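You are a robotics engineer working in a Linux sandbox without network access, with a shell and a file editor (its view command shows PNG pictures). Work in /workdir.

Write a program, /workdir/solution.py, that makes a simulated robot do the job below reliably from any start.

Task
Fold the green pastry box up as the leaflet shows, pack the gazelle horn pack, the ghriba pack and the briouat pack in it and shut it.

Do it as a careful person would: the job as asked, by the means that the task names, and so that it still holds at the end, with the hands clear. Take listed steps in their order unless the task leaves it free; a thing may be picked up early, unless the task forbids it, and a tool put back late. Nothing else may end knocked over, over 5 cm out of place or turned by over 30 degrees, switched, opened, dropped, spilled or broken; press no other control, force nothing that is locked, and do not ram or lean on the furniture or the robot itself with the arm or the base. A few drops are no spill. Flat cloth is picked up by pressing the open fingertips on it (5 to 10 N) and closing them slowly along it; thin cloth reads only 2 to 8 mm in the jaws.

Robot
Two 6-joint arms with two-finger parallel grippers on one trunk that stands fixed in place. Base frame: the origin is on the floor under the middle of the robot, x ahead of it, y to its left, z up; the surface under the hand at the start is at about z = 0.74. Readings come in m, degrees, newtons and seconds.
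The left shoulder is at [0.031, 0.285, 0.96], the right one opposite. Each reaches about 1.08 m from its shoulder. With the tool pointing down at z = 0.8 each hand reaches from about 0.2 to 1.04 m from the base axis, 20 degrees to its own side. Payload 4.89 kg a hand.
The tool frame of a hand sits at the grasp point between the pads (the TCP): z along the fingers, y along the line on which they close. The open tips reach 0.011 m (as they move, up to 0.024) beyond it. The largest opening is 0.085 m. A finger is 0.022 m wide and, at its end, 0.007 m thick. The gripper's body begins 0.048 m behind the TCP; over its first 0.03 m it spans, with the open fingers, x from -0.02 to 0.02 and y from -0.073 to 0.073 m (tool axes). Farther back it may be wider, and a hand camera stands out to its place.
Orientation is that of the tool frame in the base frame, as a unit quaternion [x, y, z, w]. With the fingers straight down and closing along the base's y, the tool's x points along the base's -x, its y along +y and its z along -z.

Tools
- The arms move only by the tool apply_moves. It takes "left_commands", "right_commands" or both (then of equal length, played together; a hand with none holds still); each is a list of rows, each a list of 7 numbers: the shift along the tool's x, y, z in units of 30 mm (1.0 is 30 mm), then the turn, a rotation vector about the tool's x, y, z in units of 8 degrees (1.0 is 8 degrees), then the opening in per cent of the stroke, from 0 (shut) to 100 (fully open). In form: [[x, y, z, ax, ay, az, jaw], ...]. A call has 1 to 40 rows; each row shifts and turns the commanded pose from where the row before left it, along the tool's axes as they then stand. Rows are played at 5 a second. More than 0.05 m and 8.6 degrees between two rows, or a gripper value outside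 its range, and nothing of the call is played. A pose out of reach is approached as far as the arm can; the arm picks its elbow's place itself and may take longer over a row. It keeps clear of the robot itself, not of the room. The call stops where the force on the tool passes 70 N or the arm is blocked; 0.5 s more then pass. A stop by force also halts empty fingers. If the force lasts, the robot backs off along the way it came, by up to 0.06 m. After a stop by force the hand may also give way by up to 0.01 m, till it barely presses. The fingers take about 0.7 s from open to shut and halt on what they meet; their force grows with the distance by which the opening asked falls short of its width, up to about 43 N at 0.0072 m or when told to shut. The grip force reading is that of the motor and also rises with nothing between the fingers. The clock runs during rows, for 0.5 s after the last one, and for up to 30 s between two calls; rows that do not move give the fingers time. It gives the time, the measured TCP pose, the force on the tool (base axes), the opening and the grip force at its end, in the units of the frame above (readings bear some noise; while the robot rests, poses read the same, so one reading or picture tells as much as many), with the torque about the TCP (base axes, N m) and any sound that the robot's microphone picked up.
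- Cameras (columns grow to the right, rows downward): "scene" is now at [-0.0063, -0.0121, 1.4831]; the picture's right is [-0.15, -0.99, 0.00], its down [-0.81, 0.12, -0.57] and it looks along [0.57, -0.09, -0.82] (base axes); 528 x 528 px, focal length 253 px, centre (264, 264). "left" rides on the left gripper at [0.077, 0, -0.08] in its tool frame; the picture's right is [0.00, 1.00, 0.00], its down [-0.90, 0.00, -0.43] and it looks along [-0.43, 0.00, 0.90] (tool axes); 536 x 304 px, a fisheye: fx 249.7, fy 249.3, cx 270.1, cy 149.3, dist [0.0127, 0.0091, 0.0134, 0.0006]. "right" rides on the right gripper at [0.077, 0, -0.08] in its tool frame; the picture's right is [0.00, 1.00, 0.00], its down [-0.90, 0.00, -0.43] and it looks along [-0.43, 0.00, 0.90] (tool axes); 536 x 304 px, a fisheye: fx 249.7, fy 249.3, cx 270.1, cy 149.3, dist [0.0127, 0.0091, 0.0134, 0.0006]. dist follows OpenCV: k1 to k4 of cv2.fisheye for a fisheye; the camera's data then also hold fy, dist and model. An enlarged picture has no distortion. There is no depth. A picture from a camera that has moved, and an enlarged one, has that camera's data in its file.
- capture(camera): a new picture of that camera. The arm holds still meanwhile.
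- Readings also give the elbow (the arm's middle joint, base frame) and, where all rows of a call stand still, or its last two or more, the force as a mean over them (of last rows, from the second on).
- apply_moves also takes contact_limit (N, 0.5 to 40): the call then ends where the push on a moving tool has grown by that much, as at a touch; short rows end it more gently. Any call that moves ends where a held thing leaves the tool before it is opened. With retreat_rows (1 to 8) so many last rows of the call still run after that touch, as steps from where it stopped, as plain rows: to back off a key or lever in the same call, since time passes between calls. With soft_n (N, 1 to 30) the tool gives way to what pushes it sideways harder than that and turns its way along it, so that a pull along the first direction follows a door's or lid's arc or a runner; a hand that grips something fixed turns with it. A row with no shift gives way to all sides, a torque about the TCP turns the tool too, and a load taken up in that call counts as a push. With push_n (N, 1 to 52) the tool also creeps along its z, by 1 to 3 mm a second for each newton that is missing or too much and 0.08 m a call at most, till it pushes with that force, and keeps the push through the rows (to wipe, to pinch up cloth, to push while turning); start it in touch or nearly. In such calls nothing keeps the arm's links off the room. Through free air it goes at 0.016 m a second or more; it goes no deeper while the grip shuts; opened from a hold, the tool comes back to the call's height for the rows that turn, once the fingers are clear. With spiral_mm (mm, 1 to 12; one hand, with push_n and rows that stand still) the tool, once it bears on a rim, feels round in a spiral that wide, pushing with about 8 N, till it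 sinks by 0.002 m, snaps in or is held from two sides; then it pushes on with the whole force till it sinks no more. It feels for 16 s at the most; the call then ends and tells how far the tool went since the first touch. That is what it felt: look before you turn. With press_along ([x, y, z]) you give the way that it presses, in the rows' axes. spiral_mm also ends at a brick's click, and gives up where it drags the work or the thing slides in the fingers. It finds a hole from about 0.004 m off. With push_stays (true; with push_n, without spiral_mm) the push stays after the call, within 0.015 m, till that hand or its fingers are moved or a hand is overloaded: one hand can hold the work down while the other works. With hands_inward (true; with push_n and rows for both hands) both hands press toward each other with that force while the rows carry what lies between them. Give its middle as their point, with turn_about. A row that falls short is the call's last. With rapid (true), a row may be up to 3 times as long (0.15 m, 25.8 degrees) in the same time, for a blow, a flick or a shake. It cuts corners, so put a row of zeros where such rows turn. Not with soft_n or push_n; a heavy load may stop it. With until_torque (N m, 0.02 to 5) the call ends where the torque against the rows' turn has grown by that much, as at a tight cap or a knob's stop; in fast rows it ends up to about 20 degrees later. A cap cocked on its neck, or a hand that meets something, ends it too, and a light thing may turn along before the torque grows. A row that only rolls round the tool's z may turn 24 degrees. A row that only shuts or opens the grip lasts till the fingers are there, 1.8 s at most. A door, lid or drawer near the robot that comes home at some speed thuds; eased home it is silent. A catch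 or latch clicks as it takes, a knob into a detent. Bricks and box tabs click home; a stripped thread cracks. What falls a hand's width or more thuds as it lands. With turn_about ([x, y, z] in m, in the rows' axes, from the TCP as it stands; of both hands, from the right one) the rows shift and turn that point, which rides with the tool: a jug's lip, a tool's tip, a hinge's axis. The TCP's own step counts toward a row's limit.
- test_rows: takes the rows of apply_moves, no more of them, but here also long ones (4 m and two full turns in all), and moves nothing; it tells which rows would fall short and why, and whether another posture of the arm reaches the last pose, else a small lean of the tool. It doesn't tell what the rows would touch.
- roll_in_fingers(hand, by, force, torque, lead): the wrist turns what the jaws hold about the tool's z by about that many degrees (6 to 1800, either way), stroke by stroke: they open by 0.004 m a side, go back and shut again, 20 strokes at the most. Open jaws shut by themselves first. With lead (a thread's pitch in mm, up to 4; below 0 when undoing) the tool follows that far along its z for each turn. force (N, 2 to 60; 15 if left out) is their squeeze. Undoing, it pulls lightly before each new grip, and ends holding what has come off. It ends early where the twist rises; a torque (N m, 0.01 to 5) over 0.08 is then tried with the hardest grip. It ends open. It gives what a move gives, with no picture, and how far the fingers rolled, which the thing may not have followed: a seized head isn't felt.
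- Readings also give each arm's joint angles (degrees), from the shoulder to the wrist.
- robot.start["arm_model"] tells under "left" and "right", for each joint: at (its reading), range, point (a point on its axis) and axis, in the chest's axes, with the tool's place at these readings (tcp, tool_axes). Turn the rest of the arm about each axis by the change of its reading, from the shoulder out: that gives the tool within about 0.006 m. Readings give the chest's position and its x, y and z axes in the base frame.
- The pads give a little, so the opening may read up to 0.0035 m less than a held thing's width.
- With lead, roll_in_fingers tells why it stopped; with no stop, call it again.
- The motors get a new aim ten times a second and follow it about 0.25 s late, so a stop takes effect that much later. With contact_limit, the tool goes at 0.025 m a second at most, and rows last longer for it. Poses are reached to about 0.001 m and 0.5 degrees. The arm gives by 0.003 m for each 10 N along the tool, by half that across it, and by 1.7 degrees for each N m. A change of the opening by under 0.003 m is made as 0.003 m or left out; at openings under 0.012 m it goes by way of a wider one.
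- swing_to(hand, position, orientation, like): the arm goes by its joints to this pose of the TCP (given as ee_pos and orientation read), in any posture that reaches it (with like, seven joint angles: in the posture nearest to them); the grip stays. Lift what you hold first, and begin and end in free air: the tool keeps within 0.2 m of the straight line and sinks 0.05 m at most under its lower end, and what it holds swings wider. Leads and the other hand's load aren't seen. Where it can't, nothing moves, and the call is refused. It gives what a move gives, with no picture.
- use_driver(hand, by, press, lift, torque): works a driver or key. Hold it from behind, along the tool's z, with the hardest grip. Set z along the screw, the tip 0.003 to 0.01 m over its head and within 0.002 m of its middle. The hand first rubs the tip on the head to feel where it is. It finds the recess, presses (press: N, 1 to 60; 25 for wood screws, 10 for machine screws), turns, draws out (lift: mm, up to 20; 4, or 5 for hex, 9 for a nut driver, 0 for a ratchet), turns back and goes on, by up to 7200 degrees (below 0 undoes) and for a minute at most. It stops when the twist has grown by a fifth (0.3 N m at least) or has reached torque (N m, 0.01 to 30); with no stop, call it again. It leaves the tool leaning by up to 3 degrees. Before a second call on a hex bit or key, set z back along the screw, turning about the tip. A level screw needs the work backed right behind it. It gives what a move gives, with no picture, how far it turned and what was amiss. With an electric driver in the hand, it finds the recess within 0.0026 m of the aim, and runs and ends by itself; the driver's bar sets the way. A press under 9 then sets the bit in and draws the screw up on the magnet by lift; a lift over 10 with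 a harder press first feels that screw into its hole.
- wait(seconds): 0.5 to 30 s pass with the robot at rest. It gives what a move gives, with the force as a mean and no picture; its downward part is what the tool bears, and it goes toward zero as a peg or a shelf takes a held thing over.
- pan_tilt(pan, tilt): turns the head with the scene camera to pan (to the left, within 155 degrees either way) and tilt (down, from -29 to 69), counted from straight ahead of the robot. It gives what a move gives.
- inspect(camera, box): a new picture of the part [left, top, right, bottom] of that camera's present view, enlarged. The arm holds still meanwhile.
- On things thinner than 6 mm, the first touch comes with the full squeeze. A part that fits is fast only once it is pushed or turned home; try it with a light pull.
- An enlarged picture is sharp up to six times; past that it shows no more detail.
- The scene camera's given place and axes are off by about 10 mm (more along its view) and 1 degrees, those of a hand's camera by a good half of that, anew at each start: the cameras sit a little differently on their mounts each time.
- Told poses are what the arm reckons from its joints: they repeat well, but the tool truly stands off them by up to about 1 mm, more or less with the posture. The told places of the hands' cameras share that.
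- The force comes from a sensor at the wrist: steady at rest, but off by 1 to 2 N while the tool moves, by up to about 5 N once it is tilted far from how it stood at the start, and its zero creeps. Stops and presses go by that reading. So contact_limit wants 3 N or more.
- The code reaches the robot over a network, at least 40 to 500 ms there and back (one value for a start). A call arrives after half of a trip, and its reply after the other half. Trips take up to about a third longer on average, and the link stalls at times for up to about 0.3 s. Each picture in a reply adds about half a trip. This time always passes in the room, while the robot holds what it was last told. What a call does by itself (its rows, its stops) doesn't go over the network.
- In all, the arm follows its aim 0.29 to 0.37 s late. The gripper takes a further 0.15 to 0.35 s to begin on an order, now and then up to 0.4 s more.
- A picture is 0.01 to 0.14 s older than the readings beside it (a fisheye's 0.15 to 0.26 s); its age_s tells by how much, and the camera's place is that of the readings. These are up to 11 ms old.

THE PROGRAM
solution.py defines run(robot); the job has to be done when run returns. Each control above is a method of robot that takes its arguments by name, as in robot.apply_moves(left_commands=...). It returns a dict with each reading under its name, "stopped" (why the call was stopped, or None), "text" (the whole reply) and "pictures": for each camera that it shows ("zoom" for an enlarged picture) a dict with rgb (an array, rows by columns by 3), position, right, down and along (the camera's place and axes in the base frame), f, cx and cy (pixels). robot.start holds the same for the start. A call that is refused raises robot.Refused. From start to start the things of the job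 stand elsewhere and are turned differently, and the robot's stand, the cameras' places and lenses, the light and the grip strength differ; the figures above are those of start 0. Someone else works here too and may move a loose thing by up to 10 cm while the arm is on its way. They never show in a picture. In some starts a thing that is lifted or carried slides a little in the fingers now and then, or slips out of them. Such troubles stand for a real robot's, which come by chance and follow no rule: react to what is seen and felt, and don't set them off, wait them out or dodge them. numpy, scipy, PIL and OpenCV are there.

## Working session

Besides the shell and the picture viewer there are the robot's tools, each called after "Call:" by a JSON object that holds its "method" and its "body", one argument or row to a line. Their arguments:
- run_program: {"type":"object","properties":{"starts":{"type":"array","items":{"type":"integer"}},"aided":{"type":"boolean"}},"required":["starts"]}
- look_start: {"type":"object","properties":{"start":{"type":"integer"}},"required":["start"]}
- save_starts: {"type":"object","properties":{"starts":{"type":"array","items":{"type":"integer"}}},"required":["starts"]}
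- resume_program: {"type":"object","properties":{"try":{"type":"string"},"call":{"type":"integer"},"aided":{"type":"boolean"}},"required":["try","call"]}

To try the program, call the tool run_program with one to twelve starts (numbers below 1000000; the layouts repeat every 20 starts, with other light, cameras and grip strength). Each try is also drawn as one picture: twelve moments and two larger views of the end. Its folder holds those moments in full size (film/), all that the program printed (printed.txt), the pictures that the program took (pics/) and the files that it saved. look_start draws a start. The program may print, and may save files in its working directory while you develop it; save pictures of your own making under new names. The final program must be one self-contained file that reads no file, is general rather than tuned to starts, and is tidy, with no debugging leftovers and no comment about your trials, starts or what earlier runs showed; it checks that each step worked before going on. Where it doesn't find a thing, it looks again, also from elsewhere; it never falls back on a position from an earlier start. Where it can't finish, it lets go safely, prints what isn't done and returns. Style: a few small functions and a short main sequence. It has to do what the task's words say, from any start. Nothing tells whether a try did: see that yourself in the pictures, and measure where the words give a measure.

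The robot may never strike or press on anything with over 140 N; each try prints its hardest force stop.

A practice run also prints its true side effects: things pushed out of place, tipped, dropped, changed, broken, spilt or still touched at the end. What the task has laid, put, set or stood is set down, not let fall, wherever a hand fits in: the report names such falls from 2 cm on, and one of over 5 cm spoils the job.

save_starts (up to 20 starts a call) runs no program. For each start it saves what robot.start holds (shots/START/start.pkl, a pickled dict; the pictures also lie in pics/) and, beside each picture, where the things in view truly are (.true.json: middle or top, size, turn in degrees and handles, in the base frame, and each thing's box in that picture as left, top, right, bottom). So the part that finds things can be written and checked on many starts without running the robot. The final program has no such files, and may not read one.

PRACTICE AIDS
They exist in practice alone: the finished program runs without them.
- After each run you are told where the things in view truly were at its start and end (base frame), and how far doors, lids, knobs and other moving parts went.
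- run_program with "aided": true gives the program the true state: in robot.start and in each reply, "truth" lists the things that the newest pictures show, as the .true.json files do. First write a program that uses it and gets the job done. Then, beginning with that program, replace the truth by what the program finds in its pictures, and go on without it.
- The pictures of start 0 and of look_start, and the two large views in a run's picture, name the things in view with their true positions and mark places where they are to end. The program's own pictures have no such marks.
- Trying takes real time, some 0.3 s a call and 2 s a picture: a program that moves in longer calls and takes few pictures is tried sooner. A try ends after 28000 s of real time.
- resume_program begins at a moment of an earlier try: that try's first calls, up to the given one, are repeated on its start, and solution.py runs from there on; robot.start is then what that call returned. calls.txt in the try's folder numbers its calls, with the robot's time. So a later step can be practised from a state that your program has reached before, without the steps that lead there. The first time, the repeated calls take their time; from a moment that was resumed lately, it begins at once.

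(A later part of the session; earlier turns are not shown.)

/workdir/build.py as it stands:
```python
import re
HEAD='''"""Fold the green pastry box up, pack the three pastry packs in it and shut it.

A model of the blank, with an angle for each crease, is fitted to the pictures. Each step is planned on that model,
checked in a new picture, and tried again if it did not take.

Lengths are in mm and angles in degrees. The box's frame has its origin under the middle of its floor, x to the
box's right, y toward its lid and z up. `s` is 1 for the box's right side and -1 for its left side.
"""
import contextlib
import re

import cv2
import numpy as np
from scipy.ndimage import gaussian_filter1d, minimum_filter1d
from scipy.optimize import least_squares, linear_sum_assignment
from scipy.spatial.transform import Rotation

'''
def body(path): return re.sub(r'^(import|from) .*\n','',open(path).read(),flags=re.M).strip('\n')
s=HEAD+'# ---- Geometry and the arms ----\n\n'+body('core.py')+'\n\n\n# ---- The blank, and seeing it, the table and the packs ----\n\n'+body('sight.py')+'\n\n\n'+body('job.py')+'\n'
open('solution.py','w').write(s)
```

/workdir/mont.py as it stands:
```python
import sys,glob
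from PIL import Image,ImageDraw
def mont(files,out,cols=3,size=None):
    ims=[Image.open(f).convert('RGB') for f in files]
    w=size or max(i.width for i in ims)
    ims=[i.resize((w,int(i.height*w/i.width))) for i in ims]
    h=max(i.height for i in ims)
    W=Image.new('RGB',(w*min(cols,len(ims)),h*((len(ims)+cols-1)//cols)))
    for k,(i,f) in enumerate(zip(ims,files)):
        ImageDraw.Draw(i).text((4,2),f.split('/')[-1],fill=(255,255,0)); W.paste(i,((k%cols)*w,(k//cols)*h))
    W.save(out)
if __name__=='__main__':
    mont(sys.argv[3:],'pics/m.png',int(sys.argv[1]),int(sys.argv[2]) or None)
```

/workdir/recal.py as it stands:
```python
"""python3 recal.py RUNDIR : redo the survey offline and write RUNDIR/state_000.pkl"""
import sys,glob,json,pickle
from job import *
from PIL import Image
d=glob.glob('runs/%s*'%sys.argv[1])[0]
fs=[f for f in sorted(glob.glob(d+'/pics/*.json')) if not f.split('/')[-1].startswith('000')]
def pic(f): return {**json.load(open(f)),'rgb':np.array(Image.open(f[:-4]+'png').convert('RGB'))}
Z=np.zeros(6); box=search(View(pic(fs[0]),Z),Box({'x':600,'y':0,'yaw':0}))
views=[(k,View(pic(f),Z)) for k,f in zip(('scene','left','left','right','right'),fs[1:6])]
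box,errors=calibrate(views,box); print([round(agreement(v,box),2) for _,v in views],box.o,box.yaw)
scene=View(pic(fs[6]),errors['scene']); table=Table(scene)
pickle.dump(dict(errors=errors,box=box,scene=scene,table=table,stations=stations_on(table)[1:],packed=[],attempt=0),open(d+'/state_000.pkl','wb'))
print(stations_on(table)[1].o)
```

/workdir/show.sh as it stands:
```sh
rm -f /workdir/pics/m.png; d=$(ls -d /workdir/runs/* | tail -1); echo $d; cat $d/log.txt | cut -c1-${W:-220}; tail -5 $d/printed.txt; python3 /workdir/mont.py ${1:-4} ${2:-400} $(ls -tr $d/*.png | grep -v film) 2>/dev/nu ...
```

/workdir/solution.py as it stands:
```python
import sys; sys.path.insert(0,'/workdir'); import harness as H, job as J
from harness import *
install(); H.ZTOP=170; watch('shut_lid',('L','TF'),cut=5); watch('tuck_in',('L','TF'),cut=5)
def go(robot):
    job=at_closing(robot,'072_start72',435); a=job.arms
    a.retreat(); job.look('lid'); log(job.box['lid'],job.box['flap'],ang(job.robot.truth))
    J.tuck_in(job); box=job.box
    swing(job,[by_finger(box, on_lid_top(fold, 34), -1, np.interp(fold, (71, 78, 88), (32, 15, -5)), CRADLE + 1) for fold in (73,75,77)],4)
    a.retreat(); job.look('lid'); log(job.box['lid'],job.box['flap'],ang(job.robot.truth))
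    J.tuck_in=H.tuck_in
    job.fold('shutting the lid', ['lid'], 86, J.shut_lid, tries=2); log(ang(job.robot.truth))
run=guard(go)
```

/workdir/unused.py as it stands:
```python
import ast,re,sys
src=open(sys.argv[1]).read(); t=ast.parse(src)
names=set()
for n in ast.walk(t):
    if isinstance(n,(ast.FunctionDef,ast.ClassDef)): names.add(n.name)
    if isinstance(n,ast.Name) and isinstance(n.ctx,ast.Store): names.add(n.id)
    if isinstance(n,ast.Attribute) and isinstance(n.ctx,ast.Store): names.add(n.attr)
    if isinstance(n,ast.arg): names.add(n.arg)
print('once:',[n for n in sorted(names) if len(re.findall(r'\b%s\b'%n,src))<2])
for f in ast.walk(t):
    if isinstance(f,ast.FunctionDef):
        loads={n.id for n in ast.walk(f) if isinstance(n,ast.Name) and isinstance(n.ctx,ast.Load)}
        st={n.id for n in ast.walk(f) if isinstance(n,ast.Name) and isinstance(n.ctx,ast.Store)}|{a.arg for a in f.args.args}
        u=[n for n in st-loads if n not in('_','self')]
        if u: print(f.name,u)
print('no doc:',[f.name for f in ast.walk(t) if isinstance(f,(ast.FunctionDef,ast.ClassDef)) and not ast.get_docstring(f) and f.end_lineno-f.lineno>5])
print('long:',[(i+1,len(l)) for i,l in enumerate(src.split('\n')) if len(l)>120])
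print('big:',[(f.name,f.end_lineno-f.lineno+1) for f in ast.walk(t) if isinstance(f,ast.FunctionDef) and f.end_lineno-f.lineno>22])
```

```bash
cd /workdir && ./show.sh 6 210
```

```text
/workdir/runs/077_start72
 441 t963 r14 a0.95 (551,-5,-92.8) err 0.9 -0.7 -0.4 L=18
18.449478422487594 64.55213805237312 !box(552,-4,741,-92,t0) LLW=91 RLW=89 RWT=92
   w 446 l [ -0. 108.  30.] [-2.  2. -1.] g0.0  [-1.  1.] L=18 TF=60
   w 448 l [-1. 65. 30.] [-1.  3. -0.] g0.0  [-1. -1.] L=18
   w 452 r [ -0.   5. 161.] [0. 0. 2.] g60.8  [-1. -1.] L=26 TF=70
   w 454 r [ -1. -10. 118.] [ 1. -2.  4.] g61.6  [-2. -1.] L=42 TF=104
   w 456 r [ -1. -19. 115.] [0. 0. 2.] g37.7  [-1. -1.] L=40 TF=108
   w 458 r [ -1. -25.  97.] [ 2. -3.  7.] g37.7  [-2. -1.] L=52 TF=115
   w 460 r [ -1. -30.  77.] [ 1. -4.  5.] g37.7  [-2. -0.] L=65 TF=118
   w 462 r [ -1. -31.  73.] [ 1. -4.  4.] g37.7  [-2. -0.] L=68 TF=118
 470 t1006 r58 a0.98 (551,-4,-93.4) err 0.2 -0.4 -0.5 L=75
74.8227369406673 90.5 !box(551,-4,741,-93,t0) RWT=92
lid @ 470
   w 475 l [ -1. 108.  31.] [-1.  2. -0.] g0.0  [-0.  0.] L=74 TF=101
   w 477 l [-1. 66. 31.] [-2.  4. -0.] g0.0  [-1. -1.] L=74 TF=101
   w 481 r [  0. -39.  67.] [ 1. -0.  1.] g37.2  [-1. -1.] L=86 TF=93
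   w 483 r [  0. -40.  62.] [1. 1. 1.] g37.2  [-1. -1.] L=86 TF=93
   w 485 r [ -0. -39.  54.] [2. 0. 6.] g37.7  [-1. -1.] L=91 TF=88
   w 488 r [  0. -40. 112.] [ 1.  0. -1.] g37.2  [-1. -1.] L=91 TF=88
   w 490 l [ -1. 108.  61.] [-1.  3. -0.] g0.0  [-1. -1.] L=91 TF=88
 493 t1060 r107 a0.98 (548,-4,-93.2) err 1.1 -1.7 -0.3 L=92
!box(550,-3,741,-93,t0) RWT=92
```

```bash
cd /workdir
python3 build.py && python3 unused.py solution.py && cp solution.py sol_078.py && sed -n '/^# ---- Shutting/,/^# ---- The job/p' solution.py | tail -90
```

```text
once: ['__getitem__']
no doc: ['put_aside', 'fold_ears', 'fold_walls', 'run', '__init__', '__init__', '__init__', '__init__']
long: []
big: [('move', 24)]
    return rot('x', degrees) @ UP


def on_lid_top(fold, back):
    """With the lid shut by `fold` degrees, the point of its top that lies `back` from the flap's crease."""
    return HINGE + (LID_DEPTH - back) * leaning(fold) + HALF_CARD * leaning(fold - 90)


def on_flap(fold, tuck, radius):
    """With the flap tucked by `tuck` degrees, the point of its outside that lies `radius` from its crease."""
    return HINGE + LID_DEPTH * leaning(fold) + radius * leaning(fold + tuck) + HALF_CARD * leaning(fold + tuck - 90)


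def by_finger(box, tip, which, lean, gap):
    """The hand over the lid, with the tip of its front (1) or rear (-1) finger at this point."""
    return box.pose(tip - which * gap / 2 * leaning(90 + lean), attitude(0, lean, -90), gap)


def cradling(box, fold, tuck, gap):
    """The front fingertip holds the flap tucked in, and the rear one lies on the lid."""
    tip = on_flap(fold, tuck, 30)
    depth = (on_lid_top(fold, 0) - tip) @ leaning(fold - 90)
    return by_finger(box, tip, 1, fold - np.degrees(np.arccos(depth / gap)), gap)


def backstop(box, x, y):
    return box.pose((x, y, 30), attitude(175, 35, 130))


def back_up(job):
    """Set the left hand's shut fingers behind the box, so that it cannot slide away."""
    job.approach('left', backstop(job.box, -230, 108), 60)
    job.arms.go('left', backstop(job.box, 0, 108))
    job.arms.go('left', backstop(job.box, 0, 65.5), step=8, brushing=True)


def cradle_flap(job, fold):
    """Tuck the flap under with one fingertip, and close the other onto the lid; gives the gap between them.

    Meanwhile the lid gives way, till it is shut by `fold` degrees.
    """
    box = job.box

    def tucking(tuck, gap=60):
        lid = np.interp(tuck - box['flap'], (-4, 24), (box['lid'], fold))
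        return by_finger(box, on_flap(lid, tuck, np.interp(tuck, (60, 105), (34, 30))), 1, fold - 32, gap)
    path = [*map(tucking, span(box['flap'] - 24, 105)), *[tucking(105, gap) for gap in (52, 44, CRADLE)]]
    job.approach('right', path[0].moved(30 * UP), OVER_LID)
    job.arms.go('right', *path, step=10, brushing=True)
    return job.arms.measured('right').gap


def swing(job, path, step):
    job.arms.go('right', *[pose.with_gap(CRADLE) for pose in path], step=step, brushing=True)


def tuck_in(job):
    """Cradle the flap's crease between the fingers, and swing the lid down till the flap is in the box."""
    box, lid = job.box, job.box['lid']
    if lid < 12:
        gap, fold = cradle_flap(job, lid + 4), 40
        swing(job, [cradling(box, a, 106, gap) for a in span(lid + 4, fold, 4)], 10)
        back_up(job)
    else:
        fold = np.clip(lid + 20, 44, 60)
        back_up(job)
        gap = cradle_flap(job, fold)
    box = Frame(*box.point((0, -2, 0))[:2], box.yaw)
    swing(job, [cradling(box, a, np.interp(a, (40, 58), (106, 120)), gap) for a in span(fold, 71, 3)], 4)


def shut_lid(job):
    """Tuck the flap in, and press the lid home with the rear finger."""
    arms, box = job.arms, job.box

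    def pushing(fold):
        return by_finger(box, on_lid_top(fold, 34), -1, np.interp(fold, (71, 78, 88), (32, 15, -5)), CRADLE + 1)
    if box['flap'] < 85:
        tuck_in(job)
    else:
        back_up(job)
        job.approach('right', pushing(73).moved(30 * UP), OVER_LID)
    swing(job, map(pushing, span(73, 88, 2)), 4)
    arms.press('right', -UP, 8, 10)
    arms.wait(20)
    arms.withdraw('right', 60 * UP)
    arms.go('left', backstop(box, 0, 108).moved(30 * UP), brushing=True)


# ---- The job, in the leaflet's order ----
```

Call:
{"method": "run_program", "body": {
  "starts": [73,74,75,76,77,80,81,82,83,84,85,92]
}}

```text
start 73: the program ran to its end; ended at 1025 s after 466 calls; force stops 1, the hardest at 70 N; side effects: none; picture: runs/078_start73/film.png
truly, at the start (base frame, m): green pastry box middle [0.507, -0.073, 0.741], turned -70.0 degrees; gazelle horn pack middle [0.467, -0.406, 0.749], turned 89.0 degrees; green pastry box inside top [0.511, -0.072, 0.743], turned -70.0 degrees; ghriba pack middle [0.648, 0.233, 0.749], turned -16.0 degrees; briouat pack middle [0.699, -0.435, 0.749], turned -89.0 degrees; green pastry box left back ear middle [0.545, 0.069, 0.741], turned to 0.0 degrees (shut 90.0, open 0.0); green pastry box left lid wing middle [0.631, 0.085, 0.741], turned to 0.0 degrees (shut 90.0, open 0.0); green pastry box left wall top middle [0.454, 0.072, 0.741], turned to 0.0 degrees (shut 90.0, open 0.0); green pastry box left outer wall middle [0.464, 0.044, 0.741], turned to -0.0 degrees (shut 90.0, open 0.0); green pastry box left inner wall middle [0.444, 0.1, 0.741], turned to 0.0 degrees (shut 90.0, open 0.0); green pastry box back wall middle [0.587, -0.044, 0.741], turned to -0.0 degrees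 (shut 90.0, open 0.0); green pastry box lid middle [0.666, -0.015, 0.741], turned to -0.0 degrees (shut 90.0, open 0.0); green pastry box right inner wall middle [0.57, -0.246, 0.741], turned to 0.0 degrees (shut 90.0, open 0.0); green pastry box left front ear middle [0.386, 0.012, 0.741], turned to -0.0 degrees (shut 90.0, open 0.0); green pastry box right wall top middle [0.56, -0.219, 0.741], turned to 0.0 degrees (shut 90.0, open 0.0); green pastry box tuck flap middle [0.742, 0.012, 0.741], turned to -0.0 degrees (shut 90.0, open 0.0)
truly, at the end (base frame, m): green pastry box middle [0.588, -0.001, 0.741], turned -90.0 degrees; ghriba pack middle [0.588, 0.052, 0.752], turned 91.0 degrees
truly, parts that move: green pastry box left back ear turns from 90 (shut) to 0 (open) degrees: 0 at the start, -23.9 to 149.1 on the way, 89.5 at the end; green pastry box left lid wing turns from 90 (shut) to 0 (open) degrees: 0 at the start, 0 to 152.9 on the way, 91.4 at the end; green pastry box left wall top turns from 90 (shut) to 0 (open) degrees: 0 at the start, -1.3 to 98.9 on the way, 93.3 at the end; green pastry box left outer wall turns from 90 (shut) to 0 (open) degrees: -0 at the start, -0.1 to 90.4 on the way, 89.5 at the end; green pastry box left inner wall turns from 90 (shut) to 0 (open) degrees: 0 at the start, 0 to 98.2 on the way, 85.9 at the end; green pastry box back wall turns from 90 (shut) to 0 (open) degrees: -0 at the start, -0 to 146.1 on the way, 90.9 at the end; green pastry box lid turns from 90 (shut) to 0 (open) degrees: -0 at the start, -0.6 to 91.4 on the way, 91.4 at the end; green pastry box right inner wall turns from 90 (shut) to 0 (open) degrees: 0 at the start, 0 to 107.8 on the way, 86.9 at the end
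moving a pack aside: stopped in row 16 (left hand): the held thing left the tool; the commanded pose is now the measured one
raising the front wall: stopped in row 3 (right hand): the force on the tool passed its limit at 70 N (the readings are from after the stop); the commanded pose is now the measured one
The box is folded, packed and shut.

start 74: the program ran to its end; ended at 1074 s after 448 calls; force stops 0; side effects: none; picture: runs/078_start74/film.png
truly, at the start (base frame, m): green pastry box middle [0.564, -0.066, 0.741], turned -82.0 degrees; gazelle horn pack middle [0.638, -0.323, 0.749], turned -79.0 degrees; green pastry box inside top [0.568, -0.065, 0.743], turned -82.0 degrees; ghriba pack middle [0.762, 0.244, 0.749], turned 23.0 degrees; briouat pack middle [0.682, -0.42, 0.749], turned -130.0 degrees; green pastry box left back ear middle [0.63, 0.066, 0.741], turned to 0.0 degrees (shut 90.0, open 0.0); green pastry box left lid wing middle [0.718, 0.063, 0.741], turned to 0.0 degrees (shut 90.0, open 0.0); green pastry box left inner wall middle [0.538, 0.117, 0.741], turned to 0.0 degrees (shut 90.0, open 0.0); green pastry box left wall top middle [0.542, 0.088, 0.741], turned to 0.0 degrees (shut 90.0, open 0.0); green pastry box left outer wall middle [0.546, 0.058, 0.741], turned to -0.0 degrees (shut 90.0, open 0.0); green pastry box back wall middle [0.649, -0.054, 0.741], turned to -0.0 degrees (shut 90.0, open 0.0); green pastry box lid middle [0.732, -0.042, 0.741], turned to -0.0 degrees (shut 90.0, open 0.0); green pastry box left front ear middle [0.464, 0.042, 0.741], turned to -0.0 degrees (shut 90.0, open 0.0); green pastry box tuck flap middle [0.811, -0.031, 0.741], turned to -0.0 degrees (shut 90.0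, open 0.0); green pastry box front wall middle [0.479, -0.078, 0.741], turned to 0.0 degrees (shut 90.0, open 0.0); green pastry box right inner wall middle [0.59, -0.248, 0.741], turned to 0.0 degrees (shut 90.0, open 0.0)
truly, at the end (base frame, m): green pastry box middle [0.586, -0.001, 0.741], turned -89.0 degrees; ghriba pack middle [0.586, 0.053, 0.752], turned 92.0 degrees
truly, parts that move: green pastry box left back ear turns from 90 (shut) to 0 (open) degrees: 0 at the start, -25 to 146.9 on the way, 89.5 at the end; green pastry box left lid wing turns from 90 (shut) to 0 (open) degrees: 0 at the start, 0 to 151.7 on the way, 90.6 at the end; green pastry box left inner wall turns from 90 (shut) to 0 (open) degrees: 0 at the start, 0 to 107.9 on the way, 85.8 at the end; green pastry box left wall top turns from 90 (shut) to 0 (open) degrees: 0 at the start, -0.9 to 99.1 on the way, 93.4 at the end; green pastry box left outer wall turns from 90 (shut) to 0 (open) degrees: -0 at the start, -0.1 to 90.3 on the way, 89.5 at the end; green pastry box back wall turns from 90 (shut) to 0 (open) degrees: -0 at the start, -0 to 146.5 on the way, 91.1 at the end; green pastry box lid turns from 90 (shut) to 0 (open) degrees: -0 at the start, -0.8 to 91.2 on the way, 91.2 at the end; green pastry box left front ear turns from 90 (shut) to 0 (open) degrees: -0 at the start, -27.9 to 146.7 on the way, 89.5 at the end
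The box is folded, packed and shut.

start 75: the program ran to its end; ended at 1093 s after 450 calls; force stops 0; side effects: none; picture: runs/078_start75/film.png
truly, at the start (base frame, m): green pastry box middle [0.711, -0.026, 0.741], turned -98.0 degrees; gazelle horn pack middle [0.567, -0.368, 0.749], turned 65.0 degrees; green pastry box inside top [0.715, -0.027, 0.743], turned -98.0 degrees; ghriba pack middle [0.659, 0.276, 0.749], turned -98.0 degrees; briouat pack middle [0.744, -0.318, 0.749], turned 68.0 degrees; green pastry box left front ear middle [0.644, 0.104, 0.741], turned to -0.0 degrees (shut 90.0, open 0.0); green pastry box right inner wall middle [0.687, -0.209, 0.741], turned to 0.0 degrees (shut 90.0, open 0.0); green pastry box right front ear middle [0.612, -0.135, 0.741], turned to -0.0 degrees (shut 90.0, open 0.0); green pastry box right wall top middle [0.691, -0.18, 0.741], turned to 0.0 degrees (shut 90.0, open 0.0); green pastry box left inner wall middle [0.735, 0.156, 0.741], turned to 0.0 degrees (shut 90.0, open 0.0); green pastry box left wall top middle [0.732, 0.127, 0.741], turned to 0.0 degrees (shut 90.0, open 0.0); green pastry box left outer wall middle [0.728, 0.097, 0.741], turned to -0.0 degrees (shut 90.0, open 0.0); green pastry box right outer wall middle [0.695, -0.15, 0.741], turned to -0.0 degrees (shut 90.0, open 0.0); green pastry box front wall middle [0.627, -0.015, 0.741], turned to 0.0 degrees (shut 90.0, open 0.0); green pastry box right back ear middle [0.779, -0.157, 0.741], turned to 0.0 degrees (shut 90.0, open 0.0); green pastry box left back ear middle [0.811, 0.082, 0.741], turned to 0.0 degrees (shut 90.0, open 0.0)
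truly, at the end (base frame, m): green pastry box middle [0.602, -0.002, 0.741], turned -91.0 degrees; ghriba pack middle [0.606, 0.052, 0.752], turned -91.0 degrees
truly, parts that move: green pastry box left front ear turns from 90 (shut) to 0 (open) degrees: -0 at the start, -23.6 to 144.5 on the way, 89.5 at the end; green pastry box right inner wall turns from 90 (shut) to 0 (open) degrees: 0 at the start, 0 to 109.1 on the way, 86.6 at the end; green pastry box right front ear turns from 90 (shut) to 0 (open) degrees: -0 at the start, -23.6 to 146.5 on the way, 89.5 at the end; green pastry box right wall top turns from 90 (shut) to 0 (open) degrees: 0 at the start, -0.5 to 98.2 on the way, 92.6 at the end; green pastry box left inner wall turns from 90 (shut) to 0 (open) degrees: 0 at the start, 0 to 108.6 on the way, 86.2 at the end; green pastry box left wall top turns from 90 (shut) to 0 (open) degrees: 0 at the start, -1.1 to 97.6 on the way, 93 at the end; green pastry box left outer wall turns from 90 (shut) to 0 (open) degrees: -0 at the start, -0.1 to 90.1 on the way, 89.5 at the end; green pastry box right outer wall turns from 90 (shut) to 0 (open) degrees: -0 at the start, -0.1 to 90.2 on the way, 89.5 at the end
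The box is folded, packed and shut.

start 76: the program ran to its end; ended at 1108 s after 501 calls; force stops 0; side effects: none; picture: runs/078_start76/film.png
truly, at the start (base frame, m): green pastry box middle [0.576, 0.003, 0.741], turned -132.0 degrees; gazelle horn pack middle [0.538, -0.276, 0.749], turned -67.0 degrees; green pastry box inside top [0.579, 0.001, 0.743], turned -132.0 degrees; ghriba pack middle [0.666, 0.283, 0.749], turned 175.0 degrees; briouat pack middle [0.635, -0.439, 0.749], turned -78.0 degrees; green pastry box left front ear middle [0.596, 0.149, 0.741], turned to -0.0 degrees (shut 90.0, open 0.0); green pastry box front wall middle [0.513, 0.061, 0.741], turned to 0.0 degrees (shut 90.0, open 0.0); green pastry box left outer wall middle [0.661, 0.096, 0.741], turned to -0.0 degrees (shut 90.0, open 0.0); green pastry box left wall top middle [0.681, 0.118, 0.741], turned to 0.0 degrees (shut 90.0, open 0.0); green pastry box left inner wall middle [0.701, 0.139, 0.741], turned to 0.0 degrees (shut 90.0, open 0.0); green pastry box right front ear middle [0.432, -0.029, 0.741], turned to -0.0 degrees (shut 90.0, open 0.0); green pastry box left back ear middle [0.72, 0.036, 0.741], turned to 0.0 degrees (shut 90.0, open 0.0); green pastry box back wall middle [0.639, -0.055, 0.741], turned to -0.0 degrees (shut 90.0, open 0.0); green pastry box right outer wall middle [0.492, -0.089, 0.741], turned to -0.0 degrees (shut 90.0, open 0.0); green pastry box right wall top middle [0.472, -0.111, 0.741], turned to 0.0 degrees (shut 90.0, open 0.0); green pastry box right back ear middle [0.557, -0.143, 0.741], turned to 0.0 degrees (shut 90.0, open 0.0)
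truly, at the end (base frame, m): green pastry box middle [0.577, 0.001, 0.741], turned -91.0 degrees; ghriba pack middle [0.581, 0.058, 0.752], turned -92.0 degrees
truly, parts that move: green pastry box left front ear turns from 90 (shut) to 0 (open) degrees: -0 at the start, -26 to 146.1 on the way, 89.5 at the end; green pastry box front wall turns from 90 (shut) to 0 (open) degrees: 0 at the start, 0 to 145.5 on the way, 89.2 at the end; green pastry box left outer wall turns from 90 (shut) to 0 (open) degrees: -0 at the start, -0.1 to 90.2 on the way, 89.5 at the end; green pastry box left wall top turns from 90 (shut) to 0 (open) degrees: 0 at the start, -0.9 to 99.1 on the way, 93.1 at the end; green pastry box left inner wall turns from 90 (shut) to 0 (open) degrees: 0 at the start, 0 to 108.6 on the way, 86.1 at the end; green pastry box right front ear turns from 90 (shut) to 0 (open) degrees: -0 at the start, -26 to 148.2 on the way, 89.5 at the end; green pastry box left back ear turns from 90 (shut) to 0 (open) degrees: 0 at the start, -27.8 to 148.8 on the way, 89.5 at the end; green pastry box back wall turns from 90 (shut) to 0 (open) degrees: -0 at the start, -0 to 147.7 on the way, 91.3 at the end
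packing the briouat pack: stopped in row 3 (right hand): the held thing left the tool; the commanded pose is now the measured one
packing the briouat pack: stopped in row 3 (right hand): the held thing left the tool; the commanded pose is now the measured one
The box is folded, packed and shut.

start 77: the program ran to its end; ended at 1143 s after 446 calls; force stops 0; side effects: none; picture: runs/078_start77/film.png
truly, at the start (base frame, m): green pastry box middle [0.667, -0.085, 0.741], turned -64.0 degrees; gazelle horn pack middle [0.653, -0.36, 0.749], turned -85.0 degrees; green pastry box inside top [0.671, -0.083, 0.743], turned -64.0 degrees; ghriba pack middle [0.602, 0.198, 0.749], turned -177.0 degrees; briouat pack middle [0.815, -0.369, 0.749], turned 107.0 degrees; green pastry box left inner wall middle [0.588, 0.081, 0.741], turned to 0.0 degrees (shut 90.0, open 0.0); green pastry box left wall top middle [0.6, 0.055, 0.741], turned to 0.0 degrees (shut 90.0, open 0.0); green pastry box left back ear middle [0.691, 0.061, 0.741], turned to 0.0 degrees (shut 90.0, open 0.0); green pastry box left outer wall middle [0.613, 0.028, 0.741], turned to -0.0 degrees (shut 90.0, open 0.0); green pastry box left front ear middle [0.539, -0.012, 0.741], turned to -0.0 degrees (shut 90.0, open 0.0); green pastry box left lid wing middle [0.776, 0.085, 0.741], turned to 0.0 degrees (shut 90.0, open 0.0); green pastry box right front ear middle [0.643, -0.23, 0.741], turned to -0.0 degrees (shut 90.0, open 0.0); green pastry box back wall middle [0.745, -0.048, 0.741], turned to -0.0 degrees (shut 90.0, open 0.0); green pastry box lid middle [0.82, -0.012, 0.741], turned to -0.0 degrees (shut 90.0, open 0.0); green pastry box front wall middle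 [0.59, -0.122, 0.741], turned to 0.0 degrees (shut 90.0, open 0.0); green pastry box right inner wall middle [0.747, -0.251, 0.741], turned to 0.0 degrees (shut 90.0, open 0.0)
truly, at the end (base frame, m): green pastry box middle [0.598, -0.001, 0.741], turned -90.0 degrees; ghriba pack middle [0.6, 0.056, 0.752], turned -90.0 degrees
truly, parts that move: green pastry box left inner wall turns from 90 (shut) to 0 (open) degrees: 0 at the start, -1 to 108.4 on the way, 86.3 at the end; green pastry box left wall top turns from 90 (shut) to 0 (open) degrees: 0 at the start, -0.7 to 99.2 on the way, 93 at the end; green pastry box left back ear turns from 90 (shut) to 0 (open) degrees: 0 at the start, -23.4 to 149.1 on the way, 89.5 at the end; green pastry box left outer wall turns from 90 (shut) to 0 (open) degrees: -0 at the start, -0.2 to 90.3 on the way, 89.5 at the end; green pastry box left front ear turns from 90 (shut) to 0 (open) degrees: -0 at the start, -27.9 to 145.4 on the way, 89.5 at the end; green pastry box left lid wing turns from 90 (shut) to 0 (open) degrees: 0 at the start, 0 to 152.5 on the way, 91.2 at the end; green pastry box right front ear turns from 90 (shut) to 0 (open) degrees: -0 at the start, -27.9 to 146.5 on the way, 89.5 at the end; green pastry box back wall turns from 90 (shut) to 0 (open) degrees: -0 at the start, -0 to 145.9 on the way, 91.1 at the end
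The box is folded, packed and shut.

start 80: the program ran to its end; ended at 1002 s after 454 calls; force stops 0; side effects: none; picture: runs/078_start80/film.png
truly, at the start (base frame, m): green pastry box middle [0.664, -0.108, 0.741], turned -83.0 degrees; gazelle horn pack middle [0.574, -0.417, 0.749], turned -164.0 degrees; green pastry box inside top [0.668, -0.108, 0.743], turned -83.0 degrees; ghriba pack middle [0.631, 0.195, 0.749], turned -62.0 degrees; briouat pack middle [0.847, -0.322, 0.749], turned 37.0 degrees; green pastry box left inner wall middle [0.64, 0.074, 0.741], turned to 0.0 degrees (shut 90.0, open 0.0); green pastry box left wall top middle [0.644, 0.045, 0.741], turned to 0.0 degrees (shut 90.0, open 0.0); green pastry box left outer wall middle [0.648, 0.016, 0.741], turned to -0.0 degrees (shut 90.0, open 0.0); green pastry box left front ear middle [0.565, 0.0, 0.741], turned to -0.0 degrees (shut 90.0, open 0.0); green pastry box left back ear middle [0.732, 0.022, 0.741], turned to 0.0 degrees (shut 90.0, open 0.0); green pastry box front wall middle [0.58, -0.119, 0.741], turned to 0.0 degrees (shut 90.0, open 0.0); green pastry box left lid wing middle [0.82, 0.019, 0.741], turned to 0.0 degrees (shut 90.0, open 0.0); green pastry box back wall middle [0.749, -0.097, 0.741], turned to -0.0 degrees (shut 90.0, open 0.0); green pastry box right inner wall middle [0.688, -0.291, 0.741], turned to 0.0 degrees (shut 90.0, open 0.0); green pastry box right wall top middle [0.684, -0.262, 0.741], turned to 0.0 degrees (shut 90.0, open 0.0); green pastry box right front ear middle [0.596, -0.239, 0.741], turned to -0.0 degrees (shut 90.0, open 0.0)
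truly, at the end (base frame, m): green pastry box middle [0.583, 0.0, 0.741], turned -91.0 degrees; ghriba pack middle [0.588, 0.058, 0.752], turned -92.0 degrees; briouat pack middle [0.586, 0.001, 0.752], turned 89.0 degrees
truly, parts that move: green pastry box left inner wall turns from 90 (shut) to 0 (open) degrees: 0 at the start, 0 to 109.5 on the way, 87 at the end; green pastry box left wall top turns from 90 (shut) to 0 (open) degrees: 0 at the start, -1.2 to 96.4 on the way, 92.2 at the end; green pastry box left outer wall turns from 90 (shut) to 0 (open) degrees: -0 at the start, -0.1 to 90.5 on the way, 89.5 at the end; green pastry box left front ear turns from 90 (shut) to 0 (open) degrees: -0 at the start, -26.3 to 144.3 on the way, 89.5 at the end; green pastry box left back ear turns from 90 (shut) to 0 (open) degrees: 0 at the start, -21.4 to 147.3 on the way, 89.5 at the end; green pastry box front wall turns from 90 (shut) to 0 (open) degrees: 0 at the start, 0 to 145.6 on the way, 89.3 at the end; green pastry box left lid wing turns from 90 (shut) to 0 (open) degrees: 0 at the start, 0 to 151.9 on the way, 90.8 at the end; green pastry box back wall turns from 90 (shut) to 0 (open) degrees: -0 at the start, -0 to 145.2 on the way, 91.1 at the end
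packing the briouat pack: stopped in row 3 (right hand): the held thing left the tool; the commanded pose is now the measured one
The box is folded, packed and shut.

start 81: the program ran to its end; ended at 1240 s after 507 calls; force stops 2, the hardest at 70 N; side effects: none; picture: runs/078_start81/film.png
truly, at the start (base frame, m): green pastry box middle [0.534, 0.151, 0.741], turned -120.0 degrees; gazelle horn pack middle [0.538, -0.117, 0.749], turned 115.0 degrees; green pastry box inside top [0.538, 0.149, 0.743], turned -120.0 degrees; ghriba pack middle [0.449, 0.4, 0.749], turned -121.0 degrees; briouat pack middle [0.491, -0.308, 0.749], turned -1.0 degrees; green pastry box left front ear middle [0.522, 0.297, 0.741], turned to -0.0 degrees (shut 90.0, open 0.0); green pastry box left wall top middle [0.612, 0.285, 0.741], turned to 0.0 degrees (shut 90.0, open 0.0); green pastry box left inner wall middle [0.626, 0.31, 0.741], turned to 0.0 degrees (shut 90.0, open 0.0); green pastry box left outer wall middle [0.597, 0.259, 0.741], turned to -0.0 degrees (shut 90.0, open 0.0); green pastry box front wall middle [0.46, 0.193, 0.741], turned to 0.0 degrees (shut 90.0, open 0.0); green pastry box right lid wing middle [0.63, -0.027, 0.741], turned to 0.0 degrees (shut 90.0, open 0.0); green pastry box left back ear middle [0.668, 0.213, 0.741], turned to 0.0 degrees (shut 90.0, open 0.0); green pastry box right back ear middle [0.547, 0.004, 0.741], turned to 0.0 degrees (shut 90.0, open 0.0); green pastry box right inner wall middle [0.443, -0.009, 0.741], turned to 0.0 degrees (shut 90.0, open 0.0); green pastry box back wall middle [0.609, 0.108, 0.741], turned to -0.0 degrees (shut 90.0, open 0.0); green pastry box right wall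 top middle [0.457, 0.016, 0.741], turned to 0.0 degrees (shut 90.0, open 0.0)
truly, at the end (base frame, m): green pastry box middle [0.551, 0.0, 0.741], turned -90.0 degrees; ghriba pack middle [0.554, 0.058, 0.752], turned 89.0 degrees; green pastry box right wall top middle [0.551, -0.096, 0.794], turned to 92.3 degrees (shut 90.0, open 0.0)
truly, parts that move: green pastry box left front ear turns from 90 (shut) to 0 (open) degrees: -0 at the start, -42.3 to 146.2 on the way, 89.5 at the end; green pastry box left wall top turns from 90 (shut) to 0 (open) degrees: 0 at the start, -1.2 to 98.2 on the way, 93.4 at the end; green pastry box left inner wall turns from 90 (shut) to 0 (open) degrees: 0 at the start, 0 to 109.2 on the way, 85.9 at the end; green pastry box left outer wall turns from 90 (shut) to 0 (open) degrees: -0 at the start, -0.1 to 90.5 on the way, 89.5 at the end; green pastry box front wall turns from 90 (shut) to 0 (open) degrees: 0 at the start, 0 to 150.1 on the way, 89.3 at the end; green pastry box right lid wing turns from 90 (shut) to 0 (open) degrees: 0 at the start, 0 to 153.2 on the way, 91.6 at the end; green pastry box left back ear turns from 90 (shut) to 0 (open) degrees: 0 at the start, -27.7 to 146.4 on the way, 89.5 at the end; green pastry box right back ear turns from 90 (shut) to 0 (open) degrees: 0 at the start, -27.7 to 144.1 on the way, 89.5 at the end
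raising the front wall: stopped in row 3 (left hand): the force on the tool passed its limit at 70 N (the readings are from after the stop); the commanded pose is now the measured one
raising the front wall: stopped in row 3 (left hand): the force on the tool passed its limit at 70 N (the readings are from after the stop); the commanded pose is now the measured one
packing the gazelle horn pack: the fingers missed the pack
The box is folded, packed and shut.

start 82: the program ran to its end; ended at 1075 s after 450 calls; force stops 0; side effects: none; picture: runs/078_start82/film.png
truly, at the start (base frame, m): green pastry box middle [0.584, 0.109, 0.741], turned -144.0 degrees; gazelle horn pack middle [0.556, -0.289, 0.749], turned 173.0 degrees; green pastry box inside top [0.587, 0.105, 0.743], turned -144.0 degrees; ghriba pack middle [0.666, 0.361, 0.749], turned 41.0 degrees; briouat pack middle [0.656, -0.248, 0.749], turned -173.0 degrees; green pastry box right lid wing middle [0.6, -0.092, 0.741], turned to 0.0 degrees (shut 90.0, open 0.0); green pastry box left front ear middle [0.632, 0.248, 0.741], turned to -0.0 degrees (shut 90.0, open 0.0); green pastry box left inner wall middle [0.733, 0.218, 0.741], turned to 0.0 degrees (shut 90.0, open 0.0); green pastry box left wall top middle [0.709, 0.2, 0.741], turned to 0.0 degrees (shut 90.0, open 0.0); green pastry box tuck flap middle [0.732, -0.093, 0.741], turned to -0.0 degrees (shut 90.0, open 0.0); green pastry box left outer wall middle [0.685, 0.183, 0.741], turned to -0.0 degrees (shut 90.0, open 0.0); green pastry box lid middle [0.684, -0.028, 0.741], turned to -0.0 degrees (shut 90.0, open 0.0); green pastry box right back ear middle [0.537, -0.031, 0.741], turned to 0.0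 degrees (shut 90.0, open 0.0); green pastry box back wall middle [0.635, 0.04, 0.741], turned to -0.0 degrees (shut 90.0, open 0.0); green pastry box left back ear middle [0.731, 0.112, 0.741], turned to 0.0 degrees (shut 90.0, open 0.0); green pastry box front wall middle [0.534, 0.177, 0.741], turned to 0.0 degrees (shut 90.0, open 0.0)
truly, at the end (base frame, m): green pastry box middle [0.582, 0.0, 0.741], turned -90.0 degrees; gazelle horn pack middle [0.58, -0.057, 0.752], turned -90.0 degrees; ghriba pack middle [0.583, 0.054, 0.752], turned 90.0 degrees
truly, parts that move: green pastry box right lid wing turns from 90 (shut) to 0 (open) degrees: 0 at the start, 0 to 150.4 on the way, 89.8 at the end; green pastry box left front ear turns from 90 (shut) to 0 (open) degrees: -0 at the start, -29.4 to 146.1 on the way, 89.5 at the end; green pastry box left inner wall turns from 90 (shut) to 0 (open) degrees: 0 at the start, 0 to 108.9 on the way, 86.1 at the end; green pastry box left wall top turns from 90 (shut) to 0 (open) degrees: 0 at the start, -1 to 98.9 on the way, 93.1 at the end; green pastry box tuck flap turns from 90 (shut) to 0 (open) degrees: -0 at the start, -0 to 110.5 on the way, 88.3 at the end; green pastry box left outer wall turns from 90 (shut) to 0 (open) degrees: -0 at the start, -0.1 to 90.1 on the way, 89.5 at the end; green pastry box lid turns from 90 (shut) to 0 (open) degrees: -0 at the start, -0.1 to 91.2 on the way, 91.2 at the end; green pastry box right back ear turns from 90 (shut) to 0 (open) degrees: 0 at the start, -27.1 to 145.3 on the way, 89.5 at the end
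The box is folded, packed and shut.

start 83: the program ran to its end; ended at 1126 s after 464 calls; force stops 0; side effects: none; picture: runs/078_start83/film.png
truly, at the start (base frame, m): green pastry box middle [0.627, 0.038, 0.741], turned -21.0 degrees; gazelle horn pack middle [0.595, -0.248, 0.749], turned 15.0 degrees; green pastry box inside top [0.629, 0.042, 0.743], turned -21.0 degrees; ghriba pack middle [0.565, 0.328, 0.749], turned 96.0 degrees; briouat pack middle [0.735, -0.199, 0.749], turned 38.0 degrees; green pastry box left lid wing middle [0.589, 0.236, 0.741], turned to 0.0 degrees (shut 90.0, open 0.0); green pastry box left back ear middle [0.544, 0.16, 0.741], turned to 0.0 degrees (shut 90.0, open 0.0); green pastry box lid middle [0.688, 0.196, 0.741], turned to -0.0 degrees (shut 90.0, open 0.0); green pastry box tuck flap middle [0.716, 0.271, 0.741], turned to -0.0 degrees (shut 90.0, open 0.0); green pastry box back wall middle [0.658, 0.118, 0.741], turned to -0.0 degrees (shut 90.0, open 0.0); green pastry box left outer wall middle [0.511, 0.082, 0.741], turned to -0.0 degrees (shut 90.0, open 0.0); green pastry box left wall top middle [0.483, 0.093, 0.741], turned to -0.0 degrees (shut 90.0, open 0.0); green pastry box right front ear middle [0.71, -0.084, 0.741], turned to -0.0 degrees (shut 90.0, open 0.0); green pastry box left inner wall middle [0.455, 0.103, 0.741], turned to -0.0 degrees (shut 90.0, open 0.0); green pastry box front wall middle [0.597, -0.042, 0.741], turned to 0.0 degrees (shut 90.0, open 0.0); green pastry box right lid wing middle [0.788, 0.16, 0.741], turned to 0.0 degrees (shut 90.0, open 0.0)
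truly, at the end (base frame, m): green pastry box middle [0.602, 0.002, 0.741], turned -91.0 degrees; ghriba pack middle [0.604, 0.059, 0.752], turned 90.0 degrees
truly, parts that move: green pastry box left lid wing turns from 90 (shut) to 0 (open) degrees: 0 at the start, 0 to 150.5 on the way, 89.9 at the end; green pastry box left back ear turns from 90 (shut) to 0 (open) degrees: 0 at the start, -25.5 to 146.2 on the way, 89.5 at the end; green pastry box lid turns from 90 (shut) to 0 (open) degrees: -0 at the start, -0 to 91.2 on the way, 91.2 at the end; green pastry box tuck flap turns from 90 (shut) to 0 (open) degrees: -0 at the start, -0 to 113.5 on the way, 88.3 at the end; green pastry box back wall turns from 90 (shut) to 0 (open) degrees: -0 at the start, -0 to 146.6 on the way, 91.1 at the end; green pastry box left outer wall turns from 90 (shut) to 0 (open) degrees: -0 at the start, -0 to 90.5 on the way, 89.5 at the end; green pastry box left wall top turns from 90 (shut) to 0 (open) degrees: -0 at the start, -0.9 to 99.1 on the way, 92.5 at the end; green pastry box right front ear turns from 90 (shut) to 0 (open) degrees: -0 at the start, -27.9 to 146.9 on the way, 89.5 at the end
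The box is folded, packed and shut.

start 84: the program ran to its end; ended at 1004 s after 445 calls; force stops 0; side effects: none; picture: runs/078_start84/film.png
truly, at the start (base frame, m): green pastry box middle [0.68, -0.021, 0.741], turned -165.0 degrees; gazelle horn pack middle [0.601, -0.385, 0.749], turned 71.0 degrees; green pastry box inside top [0.681, -0.025, 0.743], turned -165.0 degrees; ghriba pack middle [0.664, 0.299, 0.749], turned 152.0 degrees; briouat pack middle [0.512, -0.248, 0.749], turned 0.0 degrees; green pastry box right front ear middle [0.541, 0.029, 0.741], turned to -0.0 degrees (shut 90.0, open 0.0); green pastry box front wall middle [0.658, 0.062, 0.741], turned to 0.0 degrees (shut 90.0, open 0.0); green pastry box right lid wing middle [0.622, -0.214, 0.741], turned to 0.0 degrees (shut 90.0, open 0.0); green pastry box right outer wall middle [0.559, -0.053, 0.741], turned to -0.0 degrees (shut 90.0, open 0.0); green pastry box right wall top middle [0.531, -0.061, 0.741], turned to 0.0 degrees (shut 90.0, open 0.0); green pastry box right back ear middle [0.585, -0.134, 0.741], turned to 0.0 degrees (shut 90.0, open 0.0); green pastry box right inner wall middle [0.502, -0.069, 0.741], turned to 0.0 degrees (shut 90.0, open 0.0); green pastry box left front ear middle [0.775, 0.092, 0.741], turned to -0.0 degrees (shut 90.0, open 0.0); green pastry box tuck flap middle [0.745, -0.262, 0.741], turned to -0.0 degrees (shut 90.0, open 0.0); green pastry box lid middle [0.724, -0.184, 0.741], turned to -0.0 degrees (shut 90.0, open 0.0); green pastry box back wall middle [0.702, -0.103, 0.741], turned to -0.0 degrees (shut 90.0, open 0.0)
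truly, at the end (base frame, m): green pastry box middle [0.582, 0.0, 0.741], turned -88.0 degrees; ghriba pack middle [0.583, 0.055, 0.752], turned 92.0 degrees
truly, parts that move: green pastry box right front ear turns from 90 (shut) to 0 (open) degrees: -0 at the start, -26.1 to 145.2 on the way, 89.5 at the end; green pastry box front wall turns from 90 (shut) to 0 (open) degrees: 0 at the start, 0 to 145.5 on the way, 89.3 at the end; green pastry box right lid wing turns from 90 (shut) to 0 (open) degrees: 0 at the start, 0 to 148.4 on the way, 88.8 at the end; green pastry box right outer wall turns from 90 (shut) to 0 (open) degrees: -0 at the start, -0 to 90.2 on the way, 89.5 at the end; green pastry box right wall top turns from 90 (shut) to 0 (open) degrees: 0 at the start, -0.5 to 98.2 on the way, 92.8 at the end; green pastry box right back ear turns from 90 (shut) to 0 (open) degrees: 0 at the start, -22.1 to 145.8 on the way, 89.5 at the end; green pastry box right inner wall turns from 90 (shut) to 0 (open) degrees: 0 at the start, 0 to 109.5 on the way, 86.5 at the end; green pastry box left front ear turns from 90 (shut) to 0 (open) degrees: -0 at the start, -26.1 to 145.5 on the way, 89.5 at the end
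The box is folded, packed and shut.

start 85: the program ran to its end; ended at 1063 s after 474 calls; force stops 0; side effects: none; picture: runs/078_start85/film.png
truly, at the start (base frame, m): green pastry box middle [0.687, -0.022, 0.741], turned -26.0 degrees; gazelle horn pack middle [0.623, -0.343, 0.749], turned 22.0 degrees; green pastry box inside top [0.689, -0.018, 0.743], turned -26.0 degrees; ghriba pack middle [0.575, 0.259, 0.749], turned 99.0 degrees; briouat pack middle [0.538, -0.236, 0.749], turned 99.0 degrees; green pastry box left inner wall middle [0.522, 0.06, 0.741], turned to 0.0 degrees (shut 90.0, open 0.0); green pastry box left back ear middle [0.616, 0.107, 0.741], turned to 0.0 degrees (shut 90.0, open 0.0); green pastry box left wall top middle [0.548, 0.047, 0.741], turned to 0.0 degrees (shut 90.0, open 0.0); green pastry box left outer wall middle [0.575, 0.034, 0.741], turned to -0.0 degrees (shut 90.0, open 0.0); green pastry box left lid wing middle [0.668, 0.179, 0.741], turned to 0.0 degrees (shut 90.0, open 0.0); green pastry box left front ear middle [0.541, -0.043, 0.741], turned to -0.0 degrees (shut 90.0, open 0.0); green pastry box back wall middle [0.725, 0.055, 0.741], turned to -0.0 degrees (shut 90.0, open 0.0); green pastry box lid middle [0.762, 0.13, 0.741], turned to -0.0 degrees (shut 90.0, open 0.0); green pastry box right front ear middle [0.758, -0.151, 0.741], turned to -0.0 degrees (shut 90.0, open 0.0); green pastry box front wall middle [0.649, -0.098, 0.741], turned to 0.0 degrees (shut 90.0, open 0.0); green pastry box tuck flap middle [0.798, 0.202, 0.741], turned to -0.0 degrees (shut 90.0, open 0.0)
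truly, at the end (base frame, m): green pastry box middle [0.588, 0.0, 0.741], turned -89.0 degrees; ghriba pack middle [0.586, 0.056, 0.752], turned 92.0 degrees
truly, parts that move: green pastry box left inner wall turns from 90 (shut) to 0 (open) degrees: 0 at the start, 0 to 108.9 on the way, 86.7 at the end; green pastry box left back ear turns from 90 (shut) to 0 (open) degrees: 0 at the start, -25 to 147.7 on the way, 89.5 at the end; green pastry box left wall top turns from 90 (shut) to 0 (open) degrees: 0 at the start, -1.2 to 98.4 on the way, 92.6 at the end; green pastry box left outer wall turns from 90 (shut) to 0 (open) degrees: -0 at the start, -0.1 to 90.4 on the way, 89.5 at the end; green pastry box left lid wing turns from 90 (shut) to 0 (open) degrees: 0 at the start, 0 to 152 on the way, 90.8 at the end; green pastry box left front ear turns from 90 (shut) to 0 (open) degrees: -0 at the start, -26.9 to 145.8 on the way, 89.5 at the end; green pastry box back wall turns from 90 (shut) to 0 (open) degrees: -0 at the start, -0 to 146.5 on the way, 91 at the end; green pastry box lid turns from 90 (shut) to 0 (open) degrees: -0 at the start, -0.4 to 91.4 on the way, 91.3 at the end
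The box is folded, packed and shut.

start 92: the program ran to its end; ended at 1075 s after 451 calls; force stops 0; side effects: none; picture: runs/078_start92/film.png
truly, at the start (base frame, m): green pastry box middle [0.541, 0.121, 0.741], turned 84.0 degrees; gazelle horn pack middle [0.412, -0.248, 0.749], turned 30.0 degrees; green pastry box inside top [0.537, 0.121, 0.743], turned 84.0 degrees; ghriba pack middle [0.509, 0.47, 0.749], turned 70.0 degrees; briouat pack middle [0.602, -0.16, 0.749], turned 129.0 degrees; green pastry box right inner wall middle [0.559, 0.304, 0.741], turned to 0.0 degrees (shut 90.0, open 0.0); green pastry box left front ear middle [0.612, -0.008, 0.741], turned to -0.0 degrees (shut 90.0, open 0.0); green pastry box left inner wall middle [0.522, -0.062, 0.741], turned to 0.0 degrees (shut 90.0, open 0.0); green pastry box left wall top middle [0.525, -0.033, 0.741], turned to 0.0 degrees (shut 90.0, open 0.0); green pastry box right wall top middle [0.556, 0.275, 0.741], turned to 0.0 degrees (shut 90.0, open 0.0); green pastry box left outer wall middle [0.528, -0.004, 0.741], turned to -0.0 degrees (shut 90.0, open 0.0); green pastry box right outer wall middle [0.553, 0.245, 0.741], turned to -0.0 degrees (shut 90.0, open 0.0); green pastry box right front ear middle [0.636, 0.233, 0.741], turned to -0.0 degrees (shut 90.0, open 0.0); green pastry box right back ear middle [0.469, 0.249, 0.741], turned to 0.0 degrees (shut 90.0, open 0.0); green pastry box left back ear middle [0.445, 0.009, 0.741], turned to 0.0 degrees (shut 90.0, open 0.0); green pastry box front wall middle [0.625, 0.112, 0.741], turned to 0.0 degrees (shut 90.0, open 0.0)
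truly, at the end (base frame, m): green pastry box middle [0.551, -0.002, 0.741], turned -91.0 degrees; ghriba pack middle [0.553, 0.053, 0.752], turned 89.0 degrees; briouat pack middle [0.551, -0.002, 0.752], turned 89.0 degrees; green pastry box right wall top middle [0.549, -0.097, 0.794], turned to 92.4 degrees (shut 90.0, open 0.0)
truly, parts that move: green pastry box right inner wall turns from 90 (shut) to 0 (open) degrees: 0 at the start, 0 to 108.8 on the way, 86.9 at the end; green pastry box left front ear turns from 90 (shut) to 0 (open) degrees: -0 at the start, -27.9 to 146.3 on the way, 89.5 at the end; green pastry box left inner wall turns from 90 (shut) to 0 (open) degrees: 0 at the start, 0 to 109.1 on the way, 86.7 at the end; green pastry box left wall top turns from 90 (shut) to 0 (open) degrees: 0 at the start, -1.3 to 98.3 on the way, 92.5 at the end; green pastry box right wall top turns from 90 (shut) to 0 (open) degrees: 0 at the start, -0.5 to 98.3 on the way, 92.4 at the end; green pastry box left outer wall turns from 90 (shut) to 0 (open) degrees: -0 at the start, -0.1 to 90.4 on the way, 89.5 at the end; green pastry box right outer wall turns from 90 (shut) to 0 (open) degrees: -0 at the start, -0.1 to 90.4 on the way, 89.5 at the end; green pastry box right front ear turns from 90 (shut) to 0 (open) degrees: -0 at the start, -27.9 to 145.7 on the way, 89.5 at the end
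The box is folded, packed and shut.
```

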